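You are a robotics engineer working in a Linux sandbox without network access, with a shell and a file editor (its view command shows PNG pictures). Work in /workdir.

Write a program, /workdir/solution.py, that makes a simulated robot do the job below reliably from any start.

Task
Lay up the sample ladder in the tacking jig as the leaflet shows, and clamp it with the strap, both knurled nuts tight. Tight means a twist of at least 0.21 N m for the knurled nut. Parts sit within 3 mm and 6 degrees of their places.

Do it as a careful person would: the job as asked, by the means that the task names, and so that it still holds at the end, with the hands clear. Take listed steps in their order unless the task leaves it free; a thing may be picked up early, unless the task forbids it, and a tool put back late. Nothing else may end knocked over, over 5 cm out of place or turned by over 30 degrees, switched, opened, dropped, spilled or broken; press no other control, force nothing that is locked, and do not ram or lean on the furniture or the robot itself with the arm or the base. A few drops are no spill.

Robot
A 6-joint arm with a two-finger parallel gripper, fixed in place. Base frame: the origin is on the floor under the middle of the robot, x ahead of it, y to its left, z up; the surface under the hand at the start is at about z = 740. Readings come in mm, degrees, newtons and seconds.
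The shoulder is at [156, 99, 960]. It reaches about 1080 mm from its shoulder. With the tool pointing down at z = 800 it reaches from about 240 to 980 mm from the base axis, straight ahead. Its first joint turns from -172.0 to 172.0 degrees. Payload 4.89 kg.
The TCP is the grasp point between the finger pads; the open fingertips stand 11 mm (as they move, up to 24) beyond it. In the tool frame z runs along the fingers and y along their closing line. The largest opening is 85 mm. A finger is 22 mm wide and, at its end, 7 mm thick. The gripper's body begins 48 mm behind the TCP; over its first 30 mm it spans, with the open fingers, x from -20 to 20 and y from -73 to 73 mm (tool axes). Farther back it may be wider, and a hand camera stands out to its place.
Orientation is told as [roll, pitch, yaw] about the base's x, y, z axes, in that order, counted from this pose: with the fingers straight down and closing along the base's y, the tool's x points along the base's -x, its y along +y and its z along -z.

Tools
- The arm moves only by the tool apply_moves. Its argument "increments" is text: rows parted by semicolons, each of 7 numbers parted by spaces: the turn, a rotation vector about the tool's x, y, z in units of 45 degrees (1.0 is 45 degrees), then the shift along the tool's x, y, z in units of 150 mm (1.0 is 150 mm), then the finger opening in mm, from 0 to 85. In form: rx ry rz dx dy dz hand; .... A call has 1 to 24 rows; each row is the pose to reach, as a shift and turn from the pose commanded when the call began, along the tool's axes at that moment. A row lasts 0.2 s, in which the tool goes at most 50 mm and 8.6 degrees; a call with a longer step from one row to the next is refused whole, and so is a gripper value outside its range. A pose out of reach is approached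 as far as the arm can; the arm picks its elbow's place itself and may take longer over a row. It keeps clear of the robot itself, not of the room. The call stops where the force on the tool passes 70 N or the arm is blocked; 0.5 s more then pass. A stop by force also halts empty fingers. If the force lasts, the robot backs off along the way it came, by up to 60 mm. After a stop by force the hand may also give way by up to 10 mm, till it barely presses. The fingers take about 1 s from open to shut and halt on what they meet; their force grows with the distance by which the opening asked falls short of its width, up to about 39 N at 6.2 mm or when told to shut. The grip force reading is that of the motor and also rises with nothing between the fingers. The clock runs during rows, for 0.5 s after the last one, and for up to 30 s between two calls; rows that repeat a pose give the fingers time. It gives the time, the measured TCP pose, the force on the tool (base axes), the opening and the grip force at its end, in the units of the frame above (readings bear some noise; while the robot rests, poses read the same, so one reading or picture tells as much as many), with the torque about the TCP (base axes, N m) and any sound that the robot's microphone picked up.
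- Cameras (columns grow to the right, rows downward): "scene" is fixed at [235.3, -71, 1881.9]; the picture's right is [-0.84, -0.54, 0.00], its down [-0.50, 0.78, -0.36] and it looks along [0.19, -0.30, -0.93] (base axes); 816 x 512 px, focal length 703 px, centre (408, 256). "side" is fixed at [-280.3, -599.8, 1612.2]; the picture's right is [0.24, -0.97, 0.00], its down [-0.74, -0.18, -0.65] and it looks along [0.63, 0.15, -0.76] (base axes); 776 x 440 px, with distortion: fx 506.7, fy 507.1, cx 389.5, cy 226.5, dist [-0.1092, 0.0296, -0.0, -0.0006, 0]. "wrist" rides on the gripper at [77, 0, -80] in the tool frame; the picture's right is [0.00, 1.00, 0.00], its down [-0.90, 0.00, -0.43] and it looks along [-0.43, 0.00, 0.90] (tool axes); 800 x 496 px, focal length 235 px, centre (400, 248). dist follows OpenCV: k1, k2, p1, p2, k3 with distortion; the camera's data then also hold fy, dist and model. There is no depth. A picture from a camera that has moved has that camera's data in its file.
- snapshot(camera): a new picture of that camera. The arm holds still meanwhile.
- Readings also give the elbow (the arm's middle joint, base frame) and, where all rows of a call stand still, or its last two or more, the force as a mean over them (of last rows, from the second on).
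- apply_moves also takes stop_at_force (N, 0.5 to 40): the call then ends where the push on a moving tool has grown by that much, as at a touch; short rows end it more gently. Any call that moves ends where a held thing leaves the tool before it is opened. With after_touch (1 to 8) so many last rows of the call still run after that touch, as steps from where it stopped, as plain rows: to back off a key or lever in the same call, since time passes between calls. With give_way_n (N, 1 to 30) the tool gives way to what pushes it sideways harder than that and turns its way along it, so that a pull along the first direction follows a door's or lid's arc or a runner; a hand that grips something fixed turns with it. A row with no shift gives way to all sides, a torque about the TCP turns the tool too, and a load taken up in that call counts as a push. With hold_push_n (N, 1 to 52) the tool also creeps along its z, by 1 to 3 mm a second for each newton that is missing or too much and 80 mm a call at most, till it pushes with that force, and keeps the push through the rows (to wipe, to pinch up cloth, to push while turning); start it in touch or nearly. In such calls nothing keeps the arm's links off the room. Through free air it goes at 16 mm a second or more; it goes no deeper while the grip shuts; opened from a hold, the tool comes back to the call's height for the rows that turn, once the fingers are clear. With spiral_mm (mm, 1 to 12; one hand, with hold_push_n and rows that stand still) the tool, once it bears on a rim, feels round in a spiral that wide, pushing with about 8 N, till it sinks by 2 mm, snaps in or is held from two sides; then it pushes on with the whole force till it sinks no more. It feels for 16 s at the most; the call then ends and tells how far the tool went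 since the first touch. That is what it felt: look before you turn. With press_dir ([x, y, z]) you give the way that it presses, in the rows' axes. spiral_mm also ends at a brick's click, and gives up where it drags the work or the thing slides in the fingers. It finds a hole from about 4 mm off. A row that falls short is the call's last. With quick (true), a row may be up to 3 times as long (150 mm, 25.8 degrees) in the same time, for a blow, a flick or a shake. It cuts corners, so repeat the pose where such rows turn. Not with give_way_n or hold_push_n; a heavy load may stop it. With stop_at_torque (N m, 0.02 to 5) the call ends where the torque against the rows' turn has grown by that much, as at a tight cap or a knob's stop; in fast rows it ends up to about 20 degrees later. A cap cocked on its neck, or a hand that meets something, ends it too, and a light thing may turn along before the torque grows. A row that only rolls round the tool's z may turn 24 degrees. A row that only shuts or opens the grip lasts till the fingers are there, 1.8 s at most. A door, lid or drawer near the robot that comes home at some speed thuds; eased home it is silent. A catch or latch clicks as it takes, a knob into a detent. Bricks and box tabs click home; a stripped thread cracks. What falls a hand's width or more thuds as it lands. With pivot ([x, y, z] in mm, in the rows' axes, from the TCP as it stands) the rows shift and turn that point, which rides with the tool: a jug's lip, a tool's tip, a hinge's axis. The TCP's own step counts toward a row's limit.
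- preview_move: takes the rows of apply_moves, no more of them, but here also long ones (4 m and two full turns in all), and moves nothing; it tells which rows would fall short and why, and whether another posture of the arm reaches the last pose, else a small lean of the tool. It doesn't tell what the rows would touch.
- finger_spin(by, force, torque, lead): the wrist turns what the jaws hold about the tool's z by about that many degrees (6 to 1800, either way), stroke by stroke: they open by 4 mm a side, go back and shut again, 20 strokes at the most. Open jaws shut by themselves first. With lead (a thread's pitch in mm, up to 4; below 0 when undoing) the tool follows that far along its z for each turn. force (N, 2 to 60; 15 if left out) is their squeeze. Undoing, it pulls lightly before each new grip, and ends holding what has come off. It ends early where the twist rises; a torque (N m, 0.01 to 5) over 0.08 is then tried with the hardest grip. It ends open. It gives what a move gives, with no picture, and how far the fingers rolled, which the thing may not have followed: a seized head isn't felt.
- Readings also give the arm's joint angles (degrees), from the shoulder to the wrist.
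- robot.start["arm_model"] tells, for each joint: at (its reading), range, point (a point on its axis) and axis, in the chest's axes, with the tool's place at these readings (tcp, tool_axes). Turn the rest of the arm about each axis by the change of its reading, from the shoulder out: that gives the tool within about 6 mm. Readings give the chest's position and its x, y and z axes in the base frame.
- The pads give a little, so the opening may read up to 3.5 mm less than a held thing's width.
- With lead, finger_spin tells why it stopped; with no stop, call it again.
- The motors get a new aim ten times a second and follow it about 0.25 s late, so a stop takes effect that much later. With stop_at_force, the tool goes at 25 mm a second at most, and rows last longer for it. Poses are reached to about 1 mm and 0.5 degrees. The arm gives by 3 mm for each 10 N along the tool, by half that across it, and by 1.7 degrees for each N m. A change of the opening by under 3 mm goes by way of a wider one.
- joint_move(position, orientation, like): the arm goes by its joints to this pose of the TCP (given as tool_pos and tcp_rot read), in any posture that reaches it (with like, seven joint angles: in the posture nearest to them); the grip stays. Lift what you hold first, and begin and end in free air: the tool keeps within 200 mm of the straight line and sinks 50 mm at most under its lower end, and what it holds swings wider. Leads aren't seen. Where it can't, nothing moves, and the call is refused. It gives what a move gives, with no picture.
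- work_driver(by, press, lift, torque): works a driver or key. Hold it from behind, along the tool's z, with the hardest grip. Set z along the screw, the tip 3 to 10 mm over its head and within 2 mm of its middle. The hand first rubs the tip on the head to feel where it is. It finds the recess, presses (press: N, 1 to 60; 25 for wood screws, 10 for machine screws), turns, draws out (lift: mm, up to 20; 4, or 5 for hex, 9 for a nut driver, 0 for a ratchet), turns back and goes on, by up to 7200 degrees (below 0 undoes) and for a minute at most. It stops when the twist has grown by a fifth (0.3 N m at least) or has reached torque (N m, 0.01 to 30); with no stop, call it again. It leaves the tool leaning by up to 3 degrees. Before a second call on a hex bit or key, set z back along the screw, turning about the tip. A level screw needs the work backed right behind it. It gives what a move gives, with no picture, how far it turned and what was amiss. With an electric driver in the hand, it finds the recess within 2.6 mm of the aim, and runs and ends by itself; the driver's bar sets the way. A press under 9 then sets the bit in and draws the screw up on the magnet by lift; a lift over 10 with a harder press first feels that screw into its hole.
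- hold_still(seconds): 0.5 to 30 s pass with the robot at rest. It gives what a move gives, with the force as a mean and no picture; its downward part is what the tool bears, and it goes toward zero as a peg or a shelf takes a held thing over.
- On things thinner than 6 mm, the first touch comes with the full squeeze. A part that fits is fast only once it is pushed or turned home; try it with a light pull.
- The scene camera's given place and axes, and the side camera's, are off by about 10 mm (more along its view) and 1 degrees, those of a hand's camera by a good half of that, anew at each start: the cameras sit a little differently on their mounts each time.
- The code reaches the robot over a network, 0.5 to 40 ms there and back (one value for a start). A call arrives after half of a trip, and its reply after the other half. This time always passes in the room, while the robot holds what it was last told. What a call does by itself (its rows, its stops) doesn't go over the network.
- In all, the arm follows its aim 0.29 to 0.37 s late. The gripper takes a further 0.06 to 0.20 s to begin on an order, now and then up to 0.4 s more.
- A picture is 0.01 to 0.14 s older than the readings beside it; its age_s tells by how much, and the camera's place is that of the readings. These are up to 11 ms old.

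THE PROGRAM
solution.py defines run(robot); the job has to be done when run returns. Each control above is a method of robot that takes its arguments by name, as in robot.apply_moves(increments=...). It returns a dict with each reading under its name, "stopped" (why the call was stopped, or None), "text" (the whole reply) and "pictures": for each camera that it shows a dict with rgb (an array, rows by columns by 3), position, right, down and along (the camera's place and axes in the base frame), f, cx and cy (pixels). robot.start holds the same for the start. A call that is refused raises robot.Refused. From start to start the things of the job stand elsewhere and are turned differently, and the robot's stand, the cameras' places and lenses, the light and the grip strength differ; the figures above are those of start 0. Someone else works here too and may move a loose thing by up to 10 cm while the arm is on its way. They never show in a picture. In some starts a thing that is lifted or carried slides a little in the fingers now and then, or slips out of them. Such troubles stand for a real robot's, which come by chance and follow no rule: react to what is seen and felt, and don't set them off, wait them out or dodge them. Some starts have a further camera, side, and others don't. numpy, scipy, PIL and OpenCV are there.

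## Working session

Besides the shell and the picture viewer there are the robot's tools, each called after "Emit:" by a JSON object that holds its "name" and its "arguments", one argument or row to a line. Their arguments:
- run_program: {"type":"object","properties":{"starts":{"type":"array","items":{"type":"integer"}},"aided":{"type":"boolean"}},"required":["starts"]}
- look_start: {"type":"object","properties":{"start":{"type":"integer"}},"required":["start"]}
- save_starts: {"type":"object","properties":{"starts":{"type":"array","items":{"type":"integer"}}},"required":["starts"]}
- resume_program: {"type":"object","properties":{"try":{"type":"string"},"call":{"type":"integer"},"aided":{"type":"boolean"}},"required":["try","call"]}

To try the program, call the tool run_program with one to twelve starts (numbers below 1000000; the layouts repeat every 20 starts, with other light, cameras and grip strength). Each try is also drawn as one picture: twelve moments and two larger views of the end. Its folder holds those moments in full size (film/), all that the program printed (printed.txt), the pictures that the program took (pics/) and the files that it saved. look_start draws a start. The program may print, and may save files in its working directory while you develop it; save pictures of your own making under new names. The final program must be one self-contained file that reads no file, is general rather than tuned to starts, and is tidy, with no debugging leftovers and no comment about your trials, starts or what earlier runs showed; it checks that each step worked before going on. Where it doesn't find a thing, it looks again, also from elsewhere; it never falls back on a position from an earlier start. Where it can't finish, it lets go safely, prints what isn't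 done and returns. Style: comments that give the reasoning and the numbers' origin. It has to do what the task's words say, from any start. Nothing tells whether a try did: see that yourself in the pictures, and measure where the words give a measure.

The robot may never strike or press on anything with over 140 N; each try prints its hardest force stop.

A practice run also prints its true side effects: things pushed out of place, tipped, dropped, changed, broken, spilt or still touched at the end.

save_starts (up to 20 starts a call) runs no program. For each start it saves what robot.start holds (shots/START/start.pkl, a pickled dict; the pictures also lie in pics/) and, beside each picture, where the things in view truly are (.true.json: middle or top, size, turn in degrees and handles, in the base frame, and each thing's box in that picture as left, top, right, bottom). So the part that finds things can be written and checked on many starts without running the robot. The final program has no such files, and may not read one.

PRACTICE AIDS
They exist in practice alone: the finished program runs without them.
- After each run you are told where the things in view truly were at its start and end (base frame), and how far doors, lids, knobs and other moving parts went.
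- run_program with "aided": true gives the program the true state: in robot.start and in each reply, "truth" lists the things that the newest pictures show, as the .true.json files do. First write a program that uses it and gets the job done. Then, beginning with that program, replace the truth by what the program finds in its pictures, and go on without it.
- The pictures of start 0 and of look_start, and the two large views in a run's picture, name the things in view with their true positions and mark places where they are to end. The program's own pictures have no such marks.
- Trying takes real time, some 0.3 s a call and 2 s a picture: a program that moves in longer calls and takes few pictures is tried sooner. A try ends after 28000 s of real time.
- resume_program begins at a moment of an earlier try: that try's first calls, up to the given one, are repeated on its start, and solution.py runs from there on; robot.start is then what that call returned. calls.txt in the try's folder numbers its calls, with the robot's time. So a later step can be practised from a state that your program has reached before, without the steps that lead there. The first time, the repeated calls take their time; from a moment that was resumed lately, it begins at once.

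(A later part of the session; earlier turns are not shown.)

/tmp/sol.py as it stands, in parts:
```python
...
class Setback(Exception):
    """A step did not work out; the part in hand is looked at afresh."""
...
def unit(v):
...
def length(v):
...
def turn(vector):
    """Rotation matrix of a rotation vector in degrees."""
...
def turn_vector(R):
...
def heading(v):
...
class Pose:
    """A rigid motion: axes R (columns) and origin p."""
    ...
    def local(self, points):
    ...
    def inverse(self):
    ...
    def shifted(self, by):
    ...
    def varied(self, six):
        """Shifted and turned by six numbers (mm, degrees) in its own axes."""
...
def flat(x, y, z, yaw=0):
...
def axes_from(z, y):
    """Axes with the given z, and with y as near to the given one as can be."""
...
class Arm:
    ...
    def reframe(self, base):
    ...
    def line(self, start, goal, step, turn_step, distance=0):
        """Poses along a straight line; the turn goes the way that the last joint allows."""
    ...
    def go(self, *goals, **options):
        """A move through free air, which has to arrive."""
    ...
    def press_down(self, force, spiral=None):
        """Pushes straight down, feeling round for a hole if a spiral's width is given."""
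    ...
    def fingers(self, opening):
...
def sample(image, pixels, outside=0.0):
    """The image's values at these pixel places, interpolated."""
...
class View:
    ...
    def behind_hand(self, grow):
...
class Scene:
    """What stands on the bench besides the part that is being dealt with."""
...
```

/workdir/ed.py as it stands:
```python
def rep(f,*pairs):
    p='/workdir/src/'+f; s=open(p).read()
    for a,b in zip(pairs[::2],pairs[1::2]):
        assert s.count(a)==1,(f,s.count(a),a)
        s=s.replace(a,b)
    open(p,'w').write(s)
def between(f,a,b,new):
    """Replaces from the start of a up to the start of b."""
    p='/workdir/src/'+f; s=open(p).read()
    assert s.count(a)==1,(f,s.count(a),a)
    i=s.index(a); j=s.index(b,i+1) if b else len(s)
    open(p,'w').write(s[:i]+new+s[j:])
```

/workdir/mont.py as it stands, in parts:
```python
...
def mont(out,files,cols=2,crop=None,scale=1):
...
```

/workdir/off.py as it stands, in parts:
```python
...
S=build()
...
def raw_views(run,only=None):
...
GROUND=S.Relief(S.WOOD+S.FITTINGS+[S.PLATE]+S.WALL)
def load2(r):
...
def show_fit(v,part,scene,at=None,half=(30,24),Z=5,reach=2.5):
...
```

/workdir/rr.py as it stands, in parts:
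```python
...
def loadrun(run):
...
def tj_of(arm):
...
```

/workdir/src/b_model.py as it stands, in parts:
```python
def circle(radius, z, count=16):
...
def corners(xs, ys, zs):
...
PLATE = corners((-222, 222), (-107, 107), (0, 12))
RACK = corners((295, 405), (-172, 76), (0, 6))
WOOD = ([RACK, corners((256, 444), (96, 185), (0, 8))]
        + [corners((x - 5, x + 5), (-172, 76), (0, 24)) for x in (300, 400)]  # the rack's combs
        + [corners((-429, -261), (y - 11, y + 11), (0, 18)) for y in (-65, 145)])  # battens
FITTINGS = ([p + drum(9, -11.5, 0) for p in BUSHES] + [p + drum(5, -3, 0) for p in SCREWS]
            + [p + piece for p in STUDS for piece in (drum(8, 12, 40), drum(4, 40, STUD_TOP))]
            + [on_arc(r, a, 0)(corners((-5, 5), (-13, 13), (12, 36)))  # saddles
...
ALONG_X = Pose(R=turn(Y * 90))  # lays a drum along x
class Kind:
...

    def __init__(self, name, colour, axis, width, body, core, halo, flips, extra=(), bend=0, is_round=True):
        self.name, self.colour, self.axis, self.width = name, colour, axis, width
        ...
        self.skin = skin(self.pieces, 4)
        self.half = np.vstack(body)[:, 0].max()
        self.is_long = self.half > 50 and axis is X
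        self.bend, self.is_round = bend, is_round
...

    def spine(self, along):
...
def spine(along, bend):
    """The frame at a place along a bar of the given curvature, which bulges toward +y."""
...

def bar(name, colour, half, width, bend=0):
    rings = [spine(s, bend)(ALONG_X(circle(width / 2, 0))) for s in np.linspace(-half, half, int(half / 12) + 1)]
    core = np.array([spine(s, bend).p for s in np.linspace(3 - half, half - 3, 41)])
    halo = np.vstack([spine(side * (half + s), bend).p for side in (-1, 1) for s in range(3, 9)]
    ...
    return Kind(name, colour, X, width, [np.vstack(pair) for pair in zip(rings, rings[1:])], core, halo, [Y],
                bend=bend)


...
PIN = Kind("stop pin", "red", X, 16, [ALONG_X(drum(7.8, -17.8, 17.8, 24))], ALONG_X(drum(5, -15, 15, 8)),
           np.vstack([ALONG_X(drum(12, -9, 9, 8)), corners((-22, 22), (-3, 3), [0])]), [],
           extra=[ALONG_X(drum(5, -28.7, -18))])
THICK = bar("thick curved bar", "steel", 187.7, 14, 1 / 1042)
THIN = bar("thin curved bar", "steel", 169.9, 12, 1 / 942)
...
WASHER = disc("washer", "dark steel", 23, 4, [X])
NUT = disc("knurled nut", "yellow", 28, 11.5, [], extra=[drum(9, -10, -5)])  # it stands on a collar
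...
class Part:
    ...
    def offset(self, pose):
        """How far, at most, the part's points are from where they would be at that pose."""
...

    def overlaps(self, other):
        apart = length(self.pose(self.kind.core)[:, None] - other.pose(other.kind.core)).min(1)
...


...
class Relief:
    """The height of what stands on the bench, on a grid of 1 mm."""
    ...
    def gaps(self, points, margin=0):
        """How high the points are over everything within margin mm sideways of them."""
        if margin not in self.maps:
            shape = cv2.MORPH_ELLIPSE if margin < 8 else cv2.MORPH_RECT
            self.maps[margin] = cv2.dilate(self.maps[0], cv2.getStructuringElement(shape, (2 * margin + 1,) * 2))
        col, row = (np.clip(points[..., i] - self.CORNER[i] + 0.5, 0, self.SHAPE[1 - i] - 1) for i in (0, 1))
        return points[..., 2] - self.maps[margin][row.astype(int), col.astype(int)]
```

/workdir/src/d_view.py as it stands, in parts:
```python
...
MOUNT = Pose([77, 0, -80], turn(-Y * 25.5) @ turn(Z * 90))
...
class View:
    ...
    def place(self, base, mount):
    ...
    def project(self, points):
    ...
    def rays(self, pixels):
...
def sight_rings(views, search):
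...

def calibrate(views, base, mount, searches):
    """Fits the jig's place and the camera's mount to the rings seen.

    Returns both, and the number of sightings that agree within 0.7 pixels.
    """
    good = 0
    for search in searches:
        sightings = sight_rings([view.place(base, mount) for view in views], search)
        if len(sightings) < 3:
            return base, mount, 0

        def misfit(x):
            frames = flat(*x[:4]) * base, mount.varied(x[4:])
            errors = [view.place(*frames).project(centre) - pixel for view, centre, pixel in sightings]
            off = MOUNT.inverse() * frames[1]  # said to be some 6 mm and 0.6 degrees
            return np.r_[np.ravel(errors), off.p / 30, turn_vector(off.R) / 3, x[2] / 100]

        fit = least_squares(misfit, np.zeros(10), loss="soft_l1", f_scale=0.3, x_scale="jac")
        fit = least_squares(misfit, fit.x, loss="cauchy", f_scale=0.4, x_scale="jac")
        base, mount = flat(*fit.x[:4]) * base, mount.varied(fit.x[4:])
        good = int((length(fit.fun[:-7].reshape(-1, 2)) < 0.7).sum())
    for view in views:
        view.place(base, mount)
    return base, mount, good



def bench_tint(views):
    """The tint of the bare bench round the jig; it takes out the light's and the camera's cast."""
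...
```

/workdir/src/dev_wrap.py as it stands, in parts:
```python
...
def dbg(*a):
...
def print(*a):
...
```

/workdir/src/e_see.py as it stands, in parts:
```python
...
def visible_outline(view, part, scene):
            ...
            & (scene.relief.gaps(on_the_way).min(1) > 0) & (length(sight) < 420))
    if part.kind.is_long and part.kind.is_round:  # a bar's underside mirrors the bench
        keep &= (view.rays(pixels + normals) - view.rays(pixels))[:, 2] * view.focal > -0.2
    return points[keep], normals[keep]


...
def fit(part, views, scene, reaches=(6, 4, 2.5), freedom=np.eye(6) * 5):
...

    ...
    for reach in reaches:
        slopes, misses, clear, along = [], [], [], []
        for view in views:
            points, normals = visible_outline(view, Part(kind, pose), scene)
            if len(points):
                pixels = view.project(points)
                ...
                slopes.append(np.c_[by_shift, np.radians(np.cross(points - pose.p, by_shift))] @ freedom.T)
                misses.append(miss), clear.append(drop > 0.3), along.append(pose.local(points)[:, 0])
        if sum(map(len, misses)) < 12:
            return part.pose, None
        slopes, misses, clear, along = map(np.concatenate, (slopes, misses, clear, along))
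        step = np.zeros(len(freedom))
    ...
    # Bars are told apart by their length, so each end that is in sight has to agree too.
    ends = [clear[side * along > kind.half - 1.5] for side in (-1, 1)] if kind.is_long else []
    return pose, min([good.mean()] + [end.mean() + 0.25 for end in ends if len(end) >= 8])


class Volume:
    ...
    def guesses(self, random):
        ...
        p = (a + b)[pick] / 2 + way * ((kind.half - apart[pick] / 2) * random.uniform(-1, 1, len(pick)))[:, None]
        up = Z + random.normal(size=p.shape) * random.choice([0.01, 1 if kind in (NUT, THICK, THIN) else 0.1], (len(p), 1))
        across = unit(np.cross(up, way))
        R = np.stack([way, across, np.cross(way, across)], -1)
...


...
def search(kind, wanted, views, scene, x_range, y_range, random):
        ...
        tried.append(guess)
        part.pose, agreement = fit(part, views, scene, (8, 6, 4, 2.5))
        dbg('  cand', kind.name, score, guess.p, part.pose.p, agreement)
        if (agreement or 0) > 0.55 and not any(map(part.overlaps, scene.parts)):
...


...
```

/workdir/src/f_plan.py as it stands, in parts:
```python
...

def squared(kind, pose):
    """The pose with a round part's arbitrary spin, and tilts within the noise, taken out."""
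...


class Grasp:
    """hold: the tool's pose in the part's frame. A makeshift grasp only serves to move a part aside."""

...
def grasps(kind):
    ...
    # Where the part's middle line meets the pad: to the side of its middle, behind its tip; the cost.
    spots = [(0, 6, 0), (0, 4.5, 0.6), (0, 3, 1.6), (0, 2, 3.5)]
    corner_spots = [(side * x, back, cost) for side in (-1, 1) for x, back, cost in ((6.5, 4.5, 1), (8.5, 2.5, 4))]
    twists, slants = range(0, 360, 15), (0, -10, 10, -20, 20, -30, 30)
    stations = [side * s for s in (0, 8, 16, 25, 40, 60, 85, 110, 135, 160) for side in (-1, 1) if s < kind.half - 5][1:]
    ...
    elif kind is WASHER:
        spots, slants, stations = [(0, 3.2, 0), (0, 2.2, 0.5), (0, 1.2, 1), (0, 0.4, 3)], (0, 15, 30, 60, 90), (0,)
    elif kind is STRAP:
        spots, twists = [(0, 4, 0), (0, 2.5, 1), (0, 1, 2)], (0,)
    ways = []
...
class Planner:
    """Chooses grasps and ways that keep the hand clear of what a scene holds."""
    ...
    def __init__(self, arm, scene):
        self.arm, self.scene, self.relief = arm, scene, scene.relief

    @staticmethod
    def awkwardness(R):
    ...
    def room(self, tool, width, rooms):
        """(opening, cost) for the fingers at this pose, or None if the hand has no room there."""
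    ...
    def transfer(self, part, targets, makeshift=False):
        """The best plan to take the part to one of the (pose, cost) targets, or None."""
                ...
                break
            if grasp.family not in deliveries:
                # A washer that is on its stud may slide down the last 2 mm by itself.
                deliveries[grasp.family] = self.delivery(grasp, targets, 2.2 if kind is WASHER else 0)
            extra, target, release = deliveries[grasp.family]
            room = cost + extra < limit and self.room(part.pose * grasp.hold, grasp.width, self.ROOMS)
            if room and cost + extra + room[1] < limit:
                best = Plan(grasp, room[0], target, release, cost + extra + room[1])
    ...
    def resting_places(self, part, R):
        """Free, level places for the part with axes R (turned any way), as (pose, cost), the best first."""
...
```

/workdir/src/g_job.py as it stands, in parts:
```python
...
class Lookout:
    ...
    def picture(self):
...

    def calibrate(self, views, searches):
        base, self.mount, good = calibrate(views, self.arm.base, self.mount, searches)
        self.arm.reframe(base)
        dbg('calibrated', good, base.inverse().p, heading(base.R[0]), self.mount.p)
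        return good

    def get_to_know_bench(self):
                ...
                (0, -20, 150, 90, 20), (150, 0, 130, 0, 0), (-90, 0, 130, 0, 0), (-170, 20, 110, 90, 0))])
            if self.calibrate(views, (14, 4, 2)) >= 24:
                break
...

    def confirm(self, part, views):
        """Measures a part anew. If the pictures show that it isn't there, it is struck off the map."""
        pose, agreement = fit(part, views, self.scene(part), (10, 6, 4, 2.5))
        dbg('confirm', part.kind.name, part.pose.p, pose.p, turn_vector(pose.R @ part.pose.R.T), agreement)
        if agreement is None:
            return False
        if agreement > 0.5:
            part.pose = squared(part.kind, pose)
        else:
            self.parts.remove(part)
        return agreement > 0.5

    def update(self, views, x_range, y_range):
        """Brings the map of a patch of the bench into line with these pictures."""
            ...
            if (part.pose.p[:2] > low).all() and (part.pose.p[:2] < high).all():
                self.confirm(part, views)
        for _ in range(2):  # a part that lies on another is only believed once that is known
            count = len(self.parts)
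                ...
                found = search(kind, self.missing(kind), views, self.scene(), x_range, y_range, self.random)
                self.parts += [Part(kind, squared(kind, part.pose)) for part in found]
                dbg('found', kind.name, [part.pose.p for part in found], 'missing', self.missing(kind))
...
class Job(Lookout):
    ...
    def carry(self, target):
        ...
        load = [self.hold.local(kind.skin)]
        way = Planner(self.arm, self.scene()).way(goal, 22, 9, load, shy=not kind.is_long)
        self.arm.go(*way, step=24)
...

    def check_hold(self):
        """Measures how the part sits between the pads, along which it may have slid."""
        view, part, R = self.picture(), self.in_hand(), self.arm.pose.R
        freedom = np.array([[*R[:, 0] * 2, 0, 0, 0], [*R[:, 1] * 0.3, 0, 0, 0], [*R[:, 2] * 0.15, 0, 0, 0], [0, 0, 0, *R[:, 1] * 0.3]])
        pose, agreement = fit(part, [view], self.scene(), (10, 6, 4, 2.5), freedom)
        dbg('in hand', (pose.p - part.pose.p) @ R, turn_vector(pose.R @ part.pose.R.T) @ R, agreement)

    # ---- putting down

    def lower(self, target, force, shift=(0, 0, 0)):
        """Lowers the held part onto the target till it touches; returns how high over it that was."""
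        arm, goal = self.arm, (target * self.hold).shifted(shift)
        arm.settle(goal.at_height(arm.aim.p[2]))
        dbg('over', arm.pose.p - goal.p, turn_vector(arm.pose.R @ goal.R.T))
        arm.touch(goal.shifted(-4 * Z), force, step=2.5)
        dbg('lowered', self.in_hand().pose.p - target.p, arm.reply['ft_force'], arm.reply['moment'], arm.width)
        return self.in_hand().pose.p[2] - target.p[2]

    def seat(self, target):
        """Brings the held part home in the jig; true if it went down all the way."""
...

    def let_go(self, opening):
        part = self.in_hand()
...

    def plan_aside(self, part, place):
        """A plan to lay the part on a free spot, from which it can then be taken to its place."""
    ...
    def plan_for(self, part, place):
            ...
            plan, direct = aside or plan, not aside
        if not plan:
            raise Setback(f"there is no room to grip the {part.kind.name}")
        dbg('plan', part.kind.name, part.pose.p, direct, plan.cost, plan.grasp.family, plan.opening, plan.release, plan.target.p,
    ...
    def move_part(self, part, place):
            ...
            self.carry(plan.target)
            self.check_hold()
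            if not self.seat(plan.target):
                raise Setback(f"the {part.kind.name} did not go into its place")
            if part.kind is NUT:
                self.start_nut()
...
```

View /tmp/a.png

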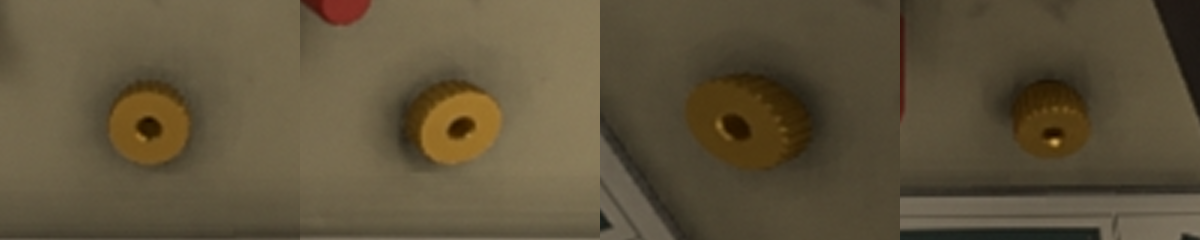

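```bash
cd /workdir && mkdir -p bak && cp -r src bak/src1 && cat > p1.py <<'EOF'
from ed import *
rep('b_model.py',
'''RACK = corners((295, 405), (-172, 76), (0, 6))
WOOD = ([RACK, corners((256, 444), (96, 185), (0, 8))]
        + [corners((x - 5, x + 5), (-172, 76), (0, 24)) for x in (300, 400)]  # the rack's combs
        + [corners((-429, -261), (y - 11, y + 11), (0, 18)) for y in (-65, 145)])  # battens
''','''RACK = corners((295, 405), (-172, 76), (0, 6))
COMBS = [corners((x - 5, x + 5), (-172, 76), (0, 24)) for x in (300, 400)]
BOARD = corners((256, 444), (96, 185), (0, 8))
BATTENS = [corners((-429, -261), (y - 11, y + 11), (0, 18)) for y in (-65, 145)]
WOOD = [RACK, *COMBS, BOARD, *BATTENS]
''',
'''def bar(name, colour, half, width, bend=0):
    rings = [spine(s, bend)(ALONG_X(circle(width / 2, 0))) for s in np.linspace(-half, half, int(half / 12) + 1)]
''','''def bar(name, colour, half, width, bend=0, ribs=0):
    ring = ALONG_X(circle(width / 2 - ribs, 0))  # fine ribs add to the grip, but not to the outline
    rings = [spine(s, bend)(ring) for s in np.linspace(-half, half, int(half / 12) + 1)]
''',
'75, 8)','75, 8, ribs=0.6)','90, 8)','90, 8, ribs=0.6)',
'''        """How high the points are over everything within margin mm sideways of them."""
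        if margin not in self.maps:
            shape = cv2.MORPH_ELLIPSE if margin < 8 else cv2.MORPH_RECT
            self.maps[margin] = cv2.dilate(self.maps[0], cv2.getStructuringElement(shape, (2 * margin + 1,) * 2))
''','''        """How high the points are over the things, with these made margin mm wider all round."""
        if margin not in self.maps:
            shape = cv2.MORPH_ELLIPSE if margin < 8 else cv2.MORPH_RECT
            brush = cv2.getStructuringElement(shape, (2 * abs(margin) + 1,) * 2)
            self.maps[margin] = (cv2.dilate if margin > 0 else cv2.erode)(self.maps[0], brush)
''',
'''[row.astype(int), col.astype(int)]
''','''[row.astype(int), col.astype(int)]


FLOORS = Relief([PLATE, RACK, BOARD, *BATTENS])
''')
between('d_view.py','def calibrate(','def bench_tint','''def calibrate(views, base, mount, searches):
    """Fits the jig's place and the camera's mount to the rings seen.

    Returns both, and how uncertain the jig's place is (mm), by the sightings that agree.
    """
    for search in searches:
        sightings = sight_rings([view.place(base, mount) for view in views], search)
        if len(sightings) < 3:
            return base, mount, np.inf

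        def misfit(x):
            frames = flat(*x[:4]) * base, mount.varied(x[4:])
            errors = [view.place(*frames).project(centre) - pixel for view, centre, pixel in sightings]
            off = MOUNT.inverse() * frames[1]  # said to be some 6 mm and 0.6 degrees
            return np.r_[np.ravel(errors), off.p / 60, turn_vector(off.R) / 3, x[2] / 100]

        fit = least_squares(misfit, np.zeros(10), loss="soft_l1", f_scale=0.3, x_scale="jac")
        fit = least_squares(misfit, fit.x, loss="cauchy", f_scale=0.4, x_scale="jac")
        base, mount = flat(*fit.x[:4]) * base, mount.varied(fit.x[4:])
    for view in views:
        view.place(base, mount)
    variances = np.linalg.inv(fit.jac.T @ fit.jac + 1e-6 * np.eye(10)).diagonal()
    return base, mount, 0.3 * np.sqrt(variances[:3].max())  # a sighting is good to 0.3 pixels


''')
rep('e_see.py',
'''    if part.kind.is_long and part.kind.is_round:  # a bar's underside mirrors the bench
        keep &= (view.rays(pixels + normals) - view.rays(pixels))[:, 2] * view.focal > -0.2
''','''    if part.kind.is_long:  # where its pieces join there is no edge across it
        lengthwise = unit(view.project(points + part.pose.R[:, 0]) - pixels)
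        keep &= (abs((lengthwise * normals).sum(1)) < 0.03 + 250 * part.kind.bend) | part.is_end(points)
    if part.kind.bend:  # the dark undersides of these merge with their shadows
        keep &= (view.rays(pixels + normals) - view.rays(pixels))[:, 2] * view.focal > -0.1
''',
'''        slopes, misses, clear, along = [], [], [], []
''','''        slopes, misses, clear, end = [], [], [], []
''',
'''            points, normals = visible_outline(view, Part(kind, pose), scene)
''','''            now = Part(kind, pose)
            points, normals = visible_outline(view, now, scene)
''',
'''                misses.append(miss), clear.append(drop > 0.3), along.append(pose.local(points)[:, 0])
''','''                misses.append(miss)
                clear.append(drop > 0.3)
                end.append(now.is_end(points) * np.sign(pose.local(points)[:, 0]))
''',
'clear, along = map(np.concatenate, (slopes, misses, clear, along))','clear, end = map(np.concatenate, (slopes, misses, clear, end))',
'''    ends = [clear[side * along > kind.half - 1.5] for side in (-1, 1)] if kind.is_long else []
    return pose, min([good.mean()] + [end.mean() + 0.25 for end in ends if len(end) >= 8])
''','''    ends = [clear[end == side] for side in (-1, 1) if kind.is_long and (end == side).sum() >= 8]
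    return pose, min([good.mean()] + [seen.mean() + 0.25 for seen in ends])


def squared(kind, pose):
    """The pose with a round part's arbitrary spin, and tilts within the noise, taken out."""
    along = pose.R @ kind.axis
    if kind is WASHER and along[2] < 0:
        along = -along
    if abs(along[2]) > np.cos(np.radians(12 if kind is WASHER else 8)):
        along = Z * np.sign(along[2])
    elif abs(along[2]) * kind.half < 1.3:
        along = unit(along * [1, 1, 0])
    level = unit(np.cross(Z, along)) if abs(along[2]) < 1 else Y
    if not kind.spins:  # the way a curved bar bulges counts
        own = unit(np.cross(np.cross(along, pose.R[:, 1]), along))
        level = level * np.sign(level @ own) if abs(level @ own) > np.cos(np.radians(12)) else own
    R = axes_from(along, level)
    R = R if kind.axis is Z else R @ turn(-Y * 90)
    return Pose(pose.p + (pose.R - R) @ kind.core.mean(0), R)


def measure(part, views, scene):
    """Like fit, and uses that parts mostly lie level, and on top of what bears them."""
    kind = part.kind
    pose, agreement = fit(part, views, scene, (8, 6, 4, 2.5))
    if kind.axis is Z and agreement is not None:
        level = fit(Part(kind, Pose(part.pose.p)), views, scene, (8, 6, 4, 2.5), np.eye(6)[:3] * 5)
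        if (level[1] or 0) > agreement - 0.08:
            pose, agreement = level
            if kind is NUT and FLOORS.gaps(pose.p) < 7.9:  # its middle is 10 mm high, or 5.8 if upside down
                pose = pose * Pose(R=turn(180 * X))
    if (agreement or 0) < 0.4:
        return pose, agreement
    pose = squared(kind, pose)
    if kind is not PIN:
        gap = FLOORS.gaps(pose(kind.skin), -3).min()
        if -5 < gap < 2:
            settled = Part(kind, pose.shifted(-gap * Z))
            pose = fit(settled, views, scene, (3, 2.5), np.eye(6)[[0, 1, 5]] * 2)[0]
    return pose, agreement
''',
'''        part.pose, agreement = fit(part, views, scene, (8, 6, 4, 2.5))
        dbg(''','''        part.pose, agreement = measure(part, views, scene)
        dbg(''',
'''        up = Z + random.normal(size=p.shape) * random.choice([0.01, 1 if kind in (NUT, THICK, THIN) else 0.1], (len(p), 1))
''','''        rolls = random.choice([0.01, 1 if kind in (NUT, THICK, THIN) else 0.1], (len(p), 1))
        up = Z + rolls * random.normal(size=p.shape)
''')
rep('b_model.py','''    def overlaps(self''','''    def is_end(self, points):
        ends = [self.pose * self.kind.spine(side * self.kind.reach) for side in (-1, 1)]
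        return np.minimum(*(abs(end.local(points)[:, 0]) for end in ends)) < 0.3

    def overlaps(self''',
'''        self.half = np.vstack(body)[:, 0].max()
''','''        self.half = half or np.vstack(body)[:, 0].max()
''','extra=(), bend=0, is_round=True):','extra=(), half=0, bend=0, is_round=True):','''                bend=bend)''','''                half=half, bend=bend)''')
rep('b_model.py','self.kind.reach','self.kind.half')
between('f_plan.py','def squared(','class Grasp','')
rep('f_plan.py',
'''    spots = [(0, 6, 0), (0, 4.5, 0.6), (0, 3, 1.6), (0, 2, 3.5)]
    corner_spots = [(side * x, back, cost) for side in (-1, 1) for x, back, cost in ((6.5, 4.5, 1), (8.5, 2.5, 4))]
''','''    # The deeper a part sits, the farther it can slide before it is lost.
    spots = [(0, 15.5, 0), (0, 8, 0.6), (0, 6, 0.9), (0, 4.5, 1.4), (0, 3, 2.4), (0, 2, 4)]
    corner_spots = [(side * x, back, cost) for side in (-1, 1) for x, back, cost in ((6.5, 4.5, 3), (8.5, 2.5, 6))]
''',
'[(0, 3.2, 0), (0, 2.2, 0.5), (0, 1.2, 1), (0, 0.4, 3)]','[(0, 6, 0), (0, 3.2, 0.4), (0, 1.2, 1), (0, 0.4, 3)]',
'[(0, 4, 0), (0, 2.5, 1), (0, 1, 2)], (0,)','[(0, 15.5, 0), (0, 8, 0.5), (0, 3.5, 1), (0, 1, 2)], (0,)',
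'''# A washer that is on its stud may slide down the last 2 mm by itself.''','''# A washer that is on its stud may slide down the last 5 mm by itself.''',
'2.2 if kind is WASHER','5 if kind is WASHER',
'''        self.arm, self.scene, self.relief = arm, scene, scene.relief
''','''        self.arm, self.scene, self.relief = arm, scene, scene.relief
        self.room_to_take = functools.cache(lambda pose, grasp: self.room(pose * grasp.hold, grasp.width, self.ROOMS))
''',
'''            if grasp.family not in deliveries:
''','''            if makeshift and not self.room_to_take(part.pose, grasp):
                continue
            if grasp.family not in deliveries:
''',
'self.room(part.pose * grasp.hold, grasp.width, self.ROOMS)\n            if','self.room_to_take(part.pose, grasp)\n            if')
rep('g_job.py',
'''        base, self.mount, good = calibrate(views, self.arm.base, self.mount, searches)
        self.arm.reframe(base)
        dbg('calibrated', good, base.inverse().p, heading(base.R[0]), self.mount.p)
        return good
''','''        base, self.mount, doubt = calibrate(views, self.arm.base, self.mount, searches)
        self.arm.reframe(base)
        dbg('calibrated', doubt, base.inverse().p, heading(base.R[0]), self.mount.p)
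        return doubt
''','self.calibrate(views, (14, 4, 2)) >= 24','self.calibrate(views, (30, 10, 4, 2)) < 0.4',
'[Part(kind, squared(kind, part.pose)) for part in found]','found')
between('g_job.py','    def confirm(','    def update(','''    def confirm(self, part, views):
        """Measures a part anew. If the pictures show that it isn't there, it is struck off the map."""
        pose, agreement = measure(part, views, self.scene(part))
        dbg('confirm', part.kind.name, part.pose.p, pose.p, turn_vector(pose.R @ part.pose.R.T), agreement)
        if agreement is None:
            return False
        if agreement > 0.5:
            part.pose = pose
        else:
            self.parts.remove(part)
        return agreement > 0.5

''')
rep('g_job.py','''                self.confirm(part, views)
        for _ in range(2):''','''                pose, agreement = fit(part, views, self.scene(part), (4, 2.5), np.eye(6)[:3] * 0.15)
                if agreement is not None and (agreement < 0.5 or part.offset(pose) > 2):
                    dbg('gone', part.kind.name, part.pose.p, pose.p, agreement)
                    self.parts.remove(part)
        for _ in range(2):''')
between('g_job.py','    def check_hold(','    # ---- putting down','''    def check_hold(self):
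        """Measures how far a small part has slid down between the pads, and swung about the closing line."""
        view, part, scene = self.picture(), self.in_hand(), self.scene()
        along, closing, _ = self.arm.pose.R.T
        freedom = np.array([[*3 * Z, 0, 0, 0], [*0.2 * along, 0, 0, 0], [*0.3 * closing, 0, 0, 0],
                            [0, 0, 0, *closing * (1 if part.kind is PIN else 0.1)]])
        best = None, 0.45
        for slide in range(0, 17, 4):
            pose, agreement = fit(Part(part.kind, part.pose.shifted(-slide * Z)), [view], scene, freedom=freedom)
            if (agreement or 0) > best[1] + 0.05:
                best = pose, agreement
            dbg('  in hand', slide, (pose.p - part.pose.p) @ self.arm.pose.R, turn_vector(pose.R @ part.pose.R.T) @ self.arm.pose.R, agreement)
        if best[0] and part.offset(best[0]) > 2.5:  # less than that is within the picture's error
            self.hold = best[0].inverse() * self.arm.pose

''')
rep('g_job.py','way(goal, 22, 9, load','way(goal, 22, 18, load',
'''            self.check_hold()
            if not self.seat(plan.target):
                raise Setback(f"the {part.kind.name} did not go into its place")
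''','''            (self.lay_in if part.kind.is_long else self.plug_in)(plan.target)
''')
between('g_job.py','    def seat(','    def let_go(','''    def plug_in(self, target):
        """Puts the held pin into its bush, or the washer or nut onto its stud."""
        arm, kind = self.arm, self.held.kind
        # A nut is home on the thread's start, a washer where the fingertips meet the strap.
        # A miss leaves a pin or a washer 11 mm high, and a nut 7.
        home = {PIN: 4.5, WASHER: 7, NUT: 6.2}[kind]
        for spiral in (4, 6):
            self.check_hold()
            if self.lower(target, 3) < home:
                return
            arm.press_down(8, spiral)
            dbg('spiral', self.in_hand().pose.p - target.p, arm.reply['stopped'])
            if self.in_hand().pose.p[2] - target.p[2] < home and arm.width > 3:
                return
            arm.go(arm.aim.shifted(16 * Z), step=5)
        raise Setback(f"the {kind.name} did not go into its place")

    def lay_in(self, target):
        """Lays the held bar between its stops, or the strap over its studs.

        If it touches early it has caught on something, or has slid in the fingers. It is
        tried a little to either side and left where it went deepest; pictures then tell.
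        """
        heights = {}
        for shift in (0, 1.7, -1.7):
            heights[shift] = self.lower(target, 2.5, shift * target.R[:, 0])
            if heights[shift] < max(3.5, heights[0] - 5):
                return
            self.arm.go(self.arm.aim.shifted(5 * Z), step=5)
        self.lower(target, 2.5, min(heights, key=lambda shift: heights[shift] + abs(shift)) * target.R[:, 0])

''')
between('g_job.py','    def plan_aside(','        if not plan:\n            raise Setback(f"there is no room','''    def plan_aside(self, part, place, planner):
        """A plan to lay the part on a free spot; its cost includes taking it on from there to its place."""
        kind = part.kind
        # A nut that is upside down is turned over in two steps, by way of its rim.
        for R in [np.eye(3)] + [turn(Y * 90)] * (kind is NUT):
            tried = []
            for pose, cost in planner.resting_places(part, R):
                if any(Part(kind, pose).offset(other) < 40 for other in tried):
                    continue
                tried.append(pose)
                plan = planner.transfer(part, [(pose, cost)], makeshift=True)
                onward = plan and place and R[2, 2] and planner.transfer(Part(kind, pose), [(place, 0)])
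                if onward or plan and not (place and R[2, 2] > 0.5):
                    plan.cost += onward.cost if onward else 0
                    return plan
                if len(tried) > 12:
                    break
        return None

    def plan_for(self, part, place):
        """(plan, whether it ends at the place); without a place, the part is only to be moved aside."""
        planner = Planner(self.arm, self.scene(part))
        plan = place and planner.transfer(part, [(place, 0)])
        direct = True
        if not plan or plan.cost > 7:
            aside = self.plan_aside(part, place, planner)
            if aside and not (plan and plan.cost < aside.cost + 2):
                plan, direct = aside, False
''')
EOF
python3 p1.py && cat t13.py && cat > t24.py <<'EOF'
from rr import *
for run in sys.argv[1:]:
    views,R,arm=raw_views(run,lambda k,n:n<=22); V,_,arm2=loadrun(run); tj=tj_of(arm2)
    vs=views[-9:]
    b,m,d=S.calibrate(vs[:1],S.flat(5,5,0,1)*tj,S.MOUNT,(20,6)); print(d)
    for se in ((14,4,2),(30,10,4,2)):
        b2,m2,d=S.calibrate(vs,b,m,se); print(run,se,round(d,3),(b2*tj.inverse()).p,m2.p)
EOF
python3 t24.py 007_start14 007_start11 007_start0
```

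```text
Traceback (most recent call last):
  File "/workdir/p1.py", line 2, in <module>
    rep('b_model.py',
    ~~~^^^^^^^^^^^^^^
  File "/workdir/ed.py", line 4, in rep
    assert s.count(a)==1,(f,s.count(a),a)
           ^^^^^^^^^^^^^
AssertionError: ('b_model.py', 2, '90, 8)')
python3.13: can't open file '/workdir/t24.py': [Errno 2] No such file or directory
```

```bash
cd /workdir && sed -i "s/'90, 8)','90, 8, ribs=0.6)'/'\", 90, 8)','\", 90, 8, ribs=0.6)'/" p1.py && python3 p1.py; cat t13.py ; cat > t24.py <<'EOF'
from rr import *
for run in sys.argv[1:]:
    views,R,arm=raw_views(run,lambda k,n:n<=22); V,_,arm2=loadrun(run); tj=tj_of(arm2)
    vs=views[-9:]
    b,m,d=S.calibrate(vs[:1],S.flat(5,5,0,1)*tj,S.MOUNT,(20,6)); print(d)
    for se in ((14,4,2),(30,10,4,2)):
        b2,m2,d=S.calibrate(vs,b,m,se); print(run,se,round(d,3),(b2*tj.inverse()).p,m2.p)
EOF
python3 t24.py 007_start14 007_start11 007_start0
```

```text
from off import *
import time,sys
rnd=np.random.default_rng(0)
ground=S.Relief(S.WOOD+S.FITTINGS+[S.PLATE]+S.WALL)
verbose=len(sys.argv)>1
if verbose: S.dbg=lambda *a:print(*[round(float(x),2) if isinstance(x,(float,np.floating)) else x for x in a])
for r in sys.argv[1:] or RUNS:
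    views,T,arm=load(r); tint=S.bench_tint(views[:7])
    for v in views: v.bench_tint=tint
    views=views[1:]
    t=time.time(); lf=S.find_leaflet(views,S.Scene(ground,[],[]),rnd); parts=[]; out=''
    for kind,n,key in((S.PIN,4,'pin'),(S.STRAP,1,'strap'),(S.THICK,1,'thick'),(S.THIN,1,'thin'),(S.LONG,2,'long'),(S.SHORT,6,'short'),(S.NUT,2,'nut'),(S.WASHER,2,'washer')):
        f=S.search(kind,n,views,S.Scene(ground,lf.pieces,parts),S.BENCH_X,S.BENCH_Y,rnd); parts=parts+f
        c=(kind.skin.min(0)+kind.skin.max(0))/2
        E=[min([S.length(p.pose(c)-x[1]) for p in f]+[99]) for x in T if key in x[0]]
        out+=' %s %d%s %.1f'%(key,len(f),'!!' if len(f)<n else '',max(E+[0]))
        if key=='nut': out+=str([round(p.pose.p[2],1).item() for p in f])
    print(r,out,round(time.time()-t,1))
    pickle.dump([(p.kind.name,p.pose.p,p.pose.R) for p in parts+[lf]],open(f'runs/{r}/parts.pkl','wb'))
17.9486140249084
007_start14 (14, 4, 2) 0.179 [-0.  -0.3  0.1] [ 67.8  -9.4 -77. ]
007_start14 (30, 10, 4, 2) 0.179 [-0.  -0.3  0.1] [ 67.8  -9.4 -77. ]
17.947074874245303
007_start11 (14, 4, 2) 0.242 [0.1 0.1 0.4] [ 71.2   2.  -71.3]
007_start11 (30, 10, 4, 2) 0.242 [0.1 0.1 0.4] [ 71.2   2.  -71.3]
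17.94835250063283
007_start0 (14, 4, 2) 0.199 [ 0.1 -0.   0.3] [ 73.8   0.3 -80.3]
007_start0 (30, 10, 4, 2) 0.199 [ 0.1 -0.   0.3] [ 73.8   0.3 -80.3]
```

```bash
cd /workdir && cat > t24.py <<'EOF'
from rr import *
run='007_start14'
views,R,arm=raw_views(run,lambda k,n:n<=22); V,_,arm2=loadrun(run); tj=tj_of(arm2)
vs=views[-9:]
b=S.flat(590.7,-322.4,743,-134.99).inverse(); m=S.MOUNT
for se in (14,30):
    print(se,[len(S.sight_rings([v.place(b,m)],se)) for v in vs])
for se in ((14,),(14,4,2),(4,2),(30,10,4,2)):
    b2,m2,d=S.calibrate(vs,b,m,se); print(run,se,round(d,3),(b2*tj.inverse()).p,m2.p)
rnd=np.random.default_rng(0)
for i in range(8):
    m0=S.MOUNT.shifted(rnd.normal(size=3)*4)
    b,m,d=S.calibrate(vs[:1],S.flat(*rnd.normal(size=2)*3,0,1)*tj,m0,(20,6))
    b2,m2,d=S.calibrate(vs,b,m,(30,10,4,2)); print(round(d,3),(b2*tj.inverse()).p,m2.p)
EOF
python3 t24.py; time python3 t13.py
```

```text
14 [8, 4, 0, 0, 8, 8, 0, 0, 4]
30 [8, 4, 4, 2, 8, 8, 2, 4, 4]
007_start14 (14,) 15.589 [ 3.2 -0.4  0.1] [ 67.5  -6.2 -77. ]
007_start14 (14, 4, 2) 0.179 [-0.  -0.3  0.1] [ 67.8  -9.4 -77. ]
007_start14 (4, 2) 15.858 [ 3.2 -0.6  0.1] [ 67.3  -6.1 -77. ]
007_start14 (30, 10, 4, 2) 0.179 [-0.  -0.3  0.1] [ 67.8  -9.4 -77. ]
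0.179 [-0.  -0.3  0.1] [ 67.8  -9.4 -77. ]
0.179 [-0.  -0.3  0.1] [ 67.8  -9.4 -77. ]
0.179 [-0.  -0.3  0.1] [ 67.8  -9.4 -77. ]
0.179 [-0.  -0.3  0.1] [ 67.8  -9.4 -77. ]
0.179 [-0.  -0.3  0.1] [ 67.8  -9.4 -77. ]
0.179 [-0.  -0.3  0.1] [ 67.8  -9.4 -77. ]
0.179 [-0.  -0.3  0.1] [ 67.8  -9.4 -77. ]
0.179 [-0.  -0.3  0.1] [ 67.8  -9.4 -77. ]
005_start23  pin 4 0.9 strap 1 0.6 thick 1 0.3 thin 1 0.7 long 2 0.9 short 6 0.9 nut 2 0.0[10.0, 10.0] washer 2 0.7 11.5
005_start26  pin 4 1.4 strap 1 0.6 thick 1 1.0 thin 1 1.6 long 2 1.6 short 6 4.4 nut 2 0.0[10.0, 10.0] washer 2 0.6 12.0
006_start1  pin 4 0.7 strap 1 0.1 thick 1 0.4 thin 1 0.7 long 2 1.4 short 6 1.3 nut 2 0.0[10.0, 10.0] washer 2 0.8 11.8
006_start2  pin 4 1.2 strap 1 0.4 thick 1 0.5 thin 1 70.2 long 2 1.3 short 6 2.0 nut 2 0.0[10.0, 10.0] washer 2 1.0 12.8
006_start3  pin 4 0.9 strap 1 0.5 thick 1 1.1 thin 1 1.4 long 2 0.5 short 6 0.9 nut 2 0.0[10.0, 10.0] washer 2 0.7 11.8
006_start5  pin 4 5.5 strap 1 1.0 thick 1 1.1 thin 1 35.8 long 2 0.7 short 6 0.8 nut 2 0.0[10.0, 10.0] washer 2 0.8 11.6
006_start7  pin 4 0.6 strap 1 0.9 thick 1 1.5 thin 1 0.9 long 2 0.7 short 6 2.5 nut 2 0.0[10.0, 10.0] washer 2 0.7 11.2
006_start8  pin 4 0.7 strap 1 0.3 thick 1 0.4 thin 1 1.1 long 2 0.7 short 6 0.8 nut 2 0.0[10.0, 10.0] washer 2 0.8 10.5
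006_start9  pin 4 0.9 strap 1 0.2 thick 1 0.3 thin 1 1.5 long 2 1.1 short 6 0.8 nut 2 0.0[10.0, 10.0] washer 2 1.0 11.3
006_start12  pin 4 0.9 strap 1 0.7 thick 1 0.8 thin 1 1.0 long 2 0.8 short 6 2.6 nut 2 0.0[10.0, 10.0] washer 2 1.2 11.0
006_start16  pin 4 4.5 strap 1 0.1 thick 1 0.8 thin 1 1.4 long 2 0.5 short 6 0.6 nut 2 0.0[10.0, 10.0] washer 2 0.9 11.5
006_start17  pin 4 0.7 strap 1 0.2 thick 1 0.3 thin 1 1.1 long 2 1.0 short 6 1.3 nut 2 0.0[10.0, 10.0] washer 2 0.5 11.1
006_start18  pin 4 1.3 strap 1 0.5 thick 1 1.5 thin 1 0.6 long 2 0.8 short 6 2.2 nut 2 0.0[10.0, 10.0] washer 2 1.0 12.0
006_start19  pin 4 1.0 strap 1 1.1 thick 1 1.3 thin 1 2.4 long 2 1.0 short 6 0.6 nut 2 0.0[10.0, 10.0] washer 2 1.1 10.9
real	2m45.386s
user	3m37.687s
sys	0m22.872s
```

```bash
cd /workdir && python3 t13.py 006_start2 006_start5 006_start16 | grep -E "thin|pin|tip" | cut -c1-200; cat > t25.py <<'EOF'
from off import *
ims=[]
for r in ('006_start2','006_start5'):
    views,T,parts,lf,arm=load2(r)
    p=[p for p in parts if p.kind is S.THIN][0]; sc=S.Scene(GROUND,lf.pieces,[q for q in parts if q is not p])
    print([t for t in T if 'thin' in t[0] or 'pin' in t[0]])
    vs=sorted(views,key=lambda v:S.length(v.camera.p-p.pose.p))[:2]
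    ims+=[show_fit(v,p,sc,half=(130,200),Z=1.5 and 2)[:800] for v in vs]
mont('/tmp/a.png',ims,4,scale=0.75)
EOF
python3 t25.py
```

```text
  cand stop pin 0.78 [348.7 325.6  25.7] [348.3 324.9  28.9] 1.0
tip [(0.0, 1.0), (0.0, -1.0)]
  cand stop pin 0.78 [522.3 221.5  30.6] [520.6 220.7  29.1] 1.0
tip [(0.0, 1.0), (0.0, -1.0)]
  cand stop pin 0.77 [316.1 245.   29.7] [316.  244.7  28.2] 0.99
tip [(0.0, -1.0), (0.0, 1.0)]
  cand stop pin 0.75 [388.9 244.3  27.1] [389.  243.2  28.7] 1.0
tip [(0.0, 1.0), (0.0, -1.0)]
  cand thin curved bar 0.84 [-228.5  -21.4   21.3] [-229.   -19.4   20.6] 0.46
  cand thin curved bar 0.81 [-223.4  -39.6   20.3] [-223.9  -39.2   17.4] 0.25
  cand thin curved bar 0.77 [-228.2  -28.    18.9] [-228.2  -25.3   17.6] 0.25
  cand thin curved bar 0.77 [-216.8  -60.1   21.2] [-216.7  -59.8   18.4] 0.52
  cand thin curved bar 0.77 [-220.7  -47.8   20.4] [-221.2  -46.2   18.7] 0.44
  cand thin curved bar 0.77 [-216.4  -60.7   20.1] [-216.7  -59.8   18.4] 0.52
  cand thin curved bar 0.75 [-212.6  -71.8   20.3] [-212.2  -73.2   18. ] 0.68
006_start2  pin 4 1.0 strap 1 0.4 thick 1 0.5 thin 1 55.7 long 2 1.1 short 6 0.9 nut 2 0.0[10.0, 10.0] washer 2 1.0 12.1
  cand stop pin 0.82 [426.  336.2  23.1] [425.9 337.4  22.2] 0.88
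tip [(0.0, -0.33), (0.0, 0.33)]
  cand stop pin 0.77 [426.1 343.5  25.8] [426.6 339.9  25.2] 0.67
tip [(0.0, 0.46), (0.0, -0.46)]
  cand stop pin 0.76 [425.  349.3  20.7] [425.9 345.3  24.1] 0.72
tip [(0.0, 0.77), (0.0, -0.77)]
  cand stop pin 0.76 [427.2 320.3  26.1] [426.5 320.7  26.9] 0.97
tip [(0.0, -0.84), (0.0, 0.84)]
  cand stop pin 0.75 [204.6 146.   25.7] [204.5 145.3  28.6] 1.0
tip [(0.0, -1.0), (0.0, 1.0)]
  cand stop pin 0.74 [ 96.1 194.3  30.7] [ 96.4 193.5  28.6] 0.98
tip [(0.0, -1.0), (0.0, 1.0)]
  cand thin curved bar 0.83 [-249.1  -42.2   11.3] [-249.6  -44.4    6.4] 0.66
006_start5  pin 4 47.5 strap 1 1.0 thick 1 1.2 thin 1 32.9 long 2 0.7 short 6 0.9 nut 2 0.0[10.0, 10.0] washer 2 0.8 11.0
  cand stop pin 0.81 [ 504.  -138.1   32.3] [ 505.4 -138.3   29.1] 0.86
tip [(0.0, -0.96), (0.0, 0.96)]
  cand stop pin 0.78 [476.7  71.4  30.1] [476.8  71.6  29. ] 0.98
tip [(0.0, -1.0), (0.0, 1.0)]
  cand stop pin 0.76 [300.3 248.   30.6] [299.2 247.4  28.6] 1.0
tip [(0.0, -1.0), (0.0, 1.0)]
  cand stop pin 0.74 [133.4 185.9  26. ] [133.9 185.7  29.1] 0.98
tip [(0.0, -1.0), (0.0, 1.0)]
  cand thin curved bar 0.72 [-275.1   22.7   18.5] [-274.3   23.8   12.9] 0.91
006_start16  pin 4 4.6 strap 1 0.1 thick 1 0.8 thin 1 1.4 long 2 0.4 short 6 0.6 nut 2 0.0[10.0, 10.0] washer 2 0.9 10.8
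[('thin curved bar', array([-222.9,  -17.9,   21. ]), 106.0, 11), ('stop pin', array([521. , 221.1,  23. ]), 310.0, 0), ('stop pin', array([389.5, 243.7,  23. ]), 270.0, 0), ('stop pin', array([348.5, 325.8,  23. ]), 192.0, 0), ('stop pin', array([315.9, 245.2,  23. ]), 152.0, 0)]
[('thin curved bar', array([-260.1,  -12.7,   13. ]), 98.0, 135), ('stop pin', array([ 96.3, 193.7,  23. ]), 243.0, 0), ('stop pin', array([204.5, 144.9,  23. ]), 134.0, 0), ('stop pin', array([116.8, 150.6,  23. ]), 118.0, 0), ('stop pin', array([426.5, 328.8,  23. ]), 163.0, 0)]
```

View /tmp/a.png

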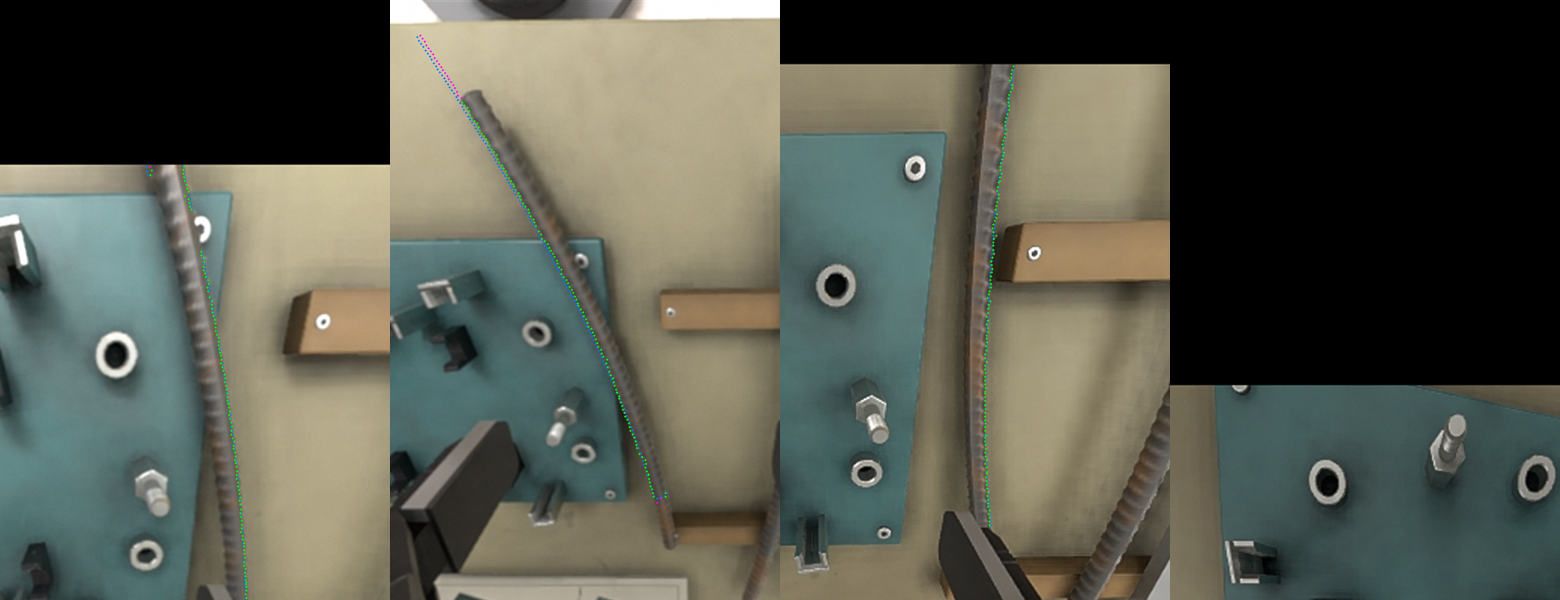

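```bash
cd /workdir && cat > t25.py <<'EOF'
from off import *
ims=[]
for r,sh in (('006_start2',53),('006_start5',32)):
    views,T,parts,lf,arm=load2(r)
    p=[p for p in parts if p.kind is S.THIN][0]; sc=S.Scene(GROUND,lf.pieces,[q for q in parts if q is not p])
    sg=np.sign(p.pose.R[1,0]); p.pose=p.pose*p.kind.spine(sg*sh)
    for e in (1,-1):
        at=p.kind.spine(e*sg*p.kind.half).p
        vs=[v for v in sorted(views,key=lambda v:S.length(v.camera.p-p.pose(at))) if S.sample(np.float32(v.behind_hand(3)),v.project(p.pose(at))[None],1)[0]==0][:3]
        ims+=[show_fit(v,p,sc,at=at,half=(32,30),Z=4) for v in vs]
mont('/tmp/a.png',ims,6)
EOF
python3 t25.py
```

```text
(no output)
```

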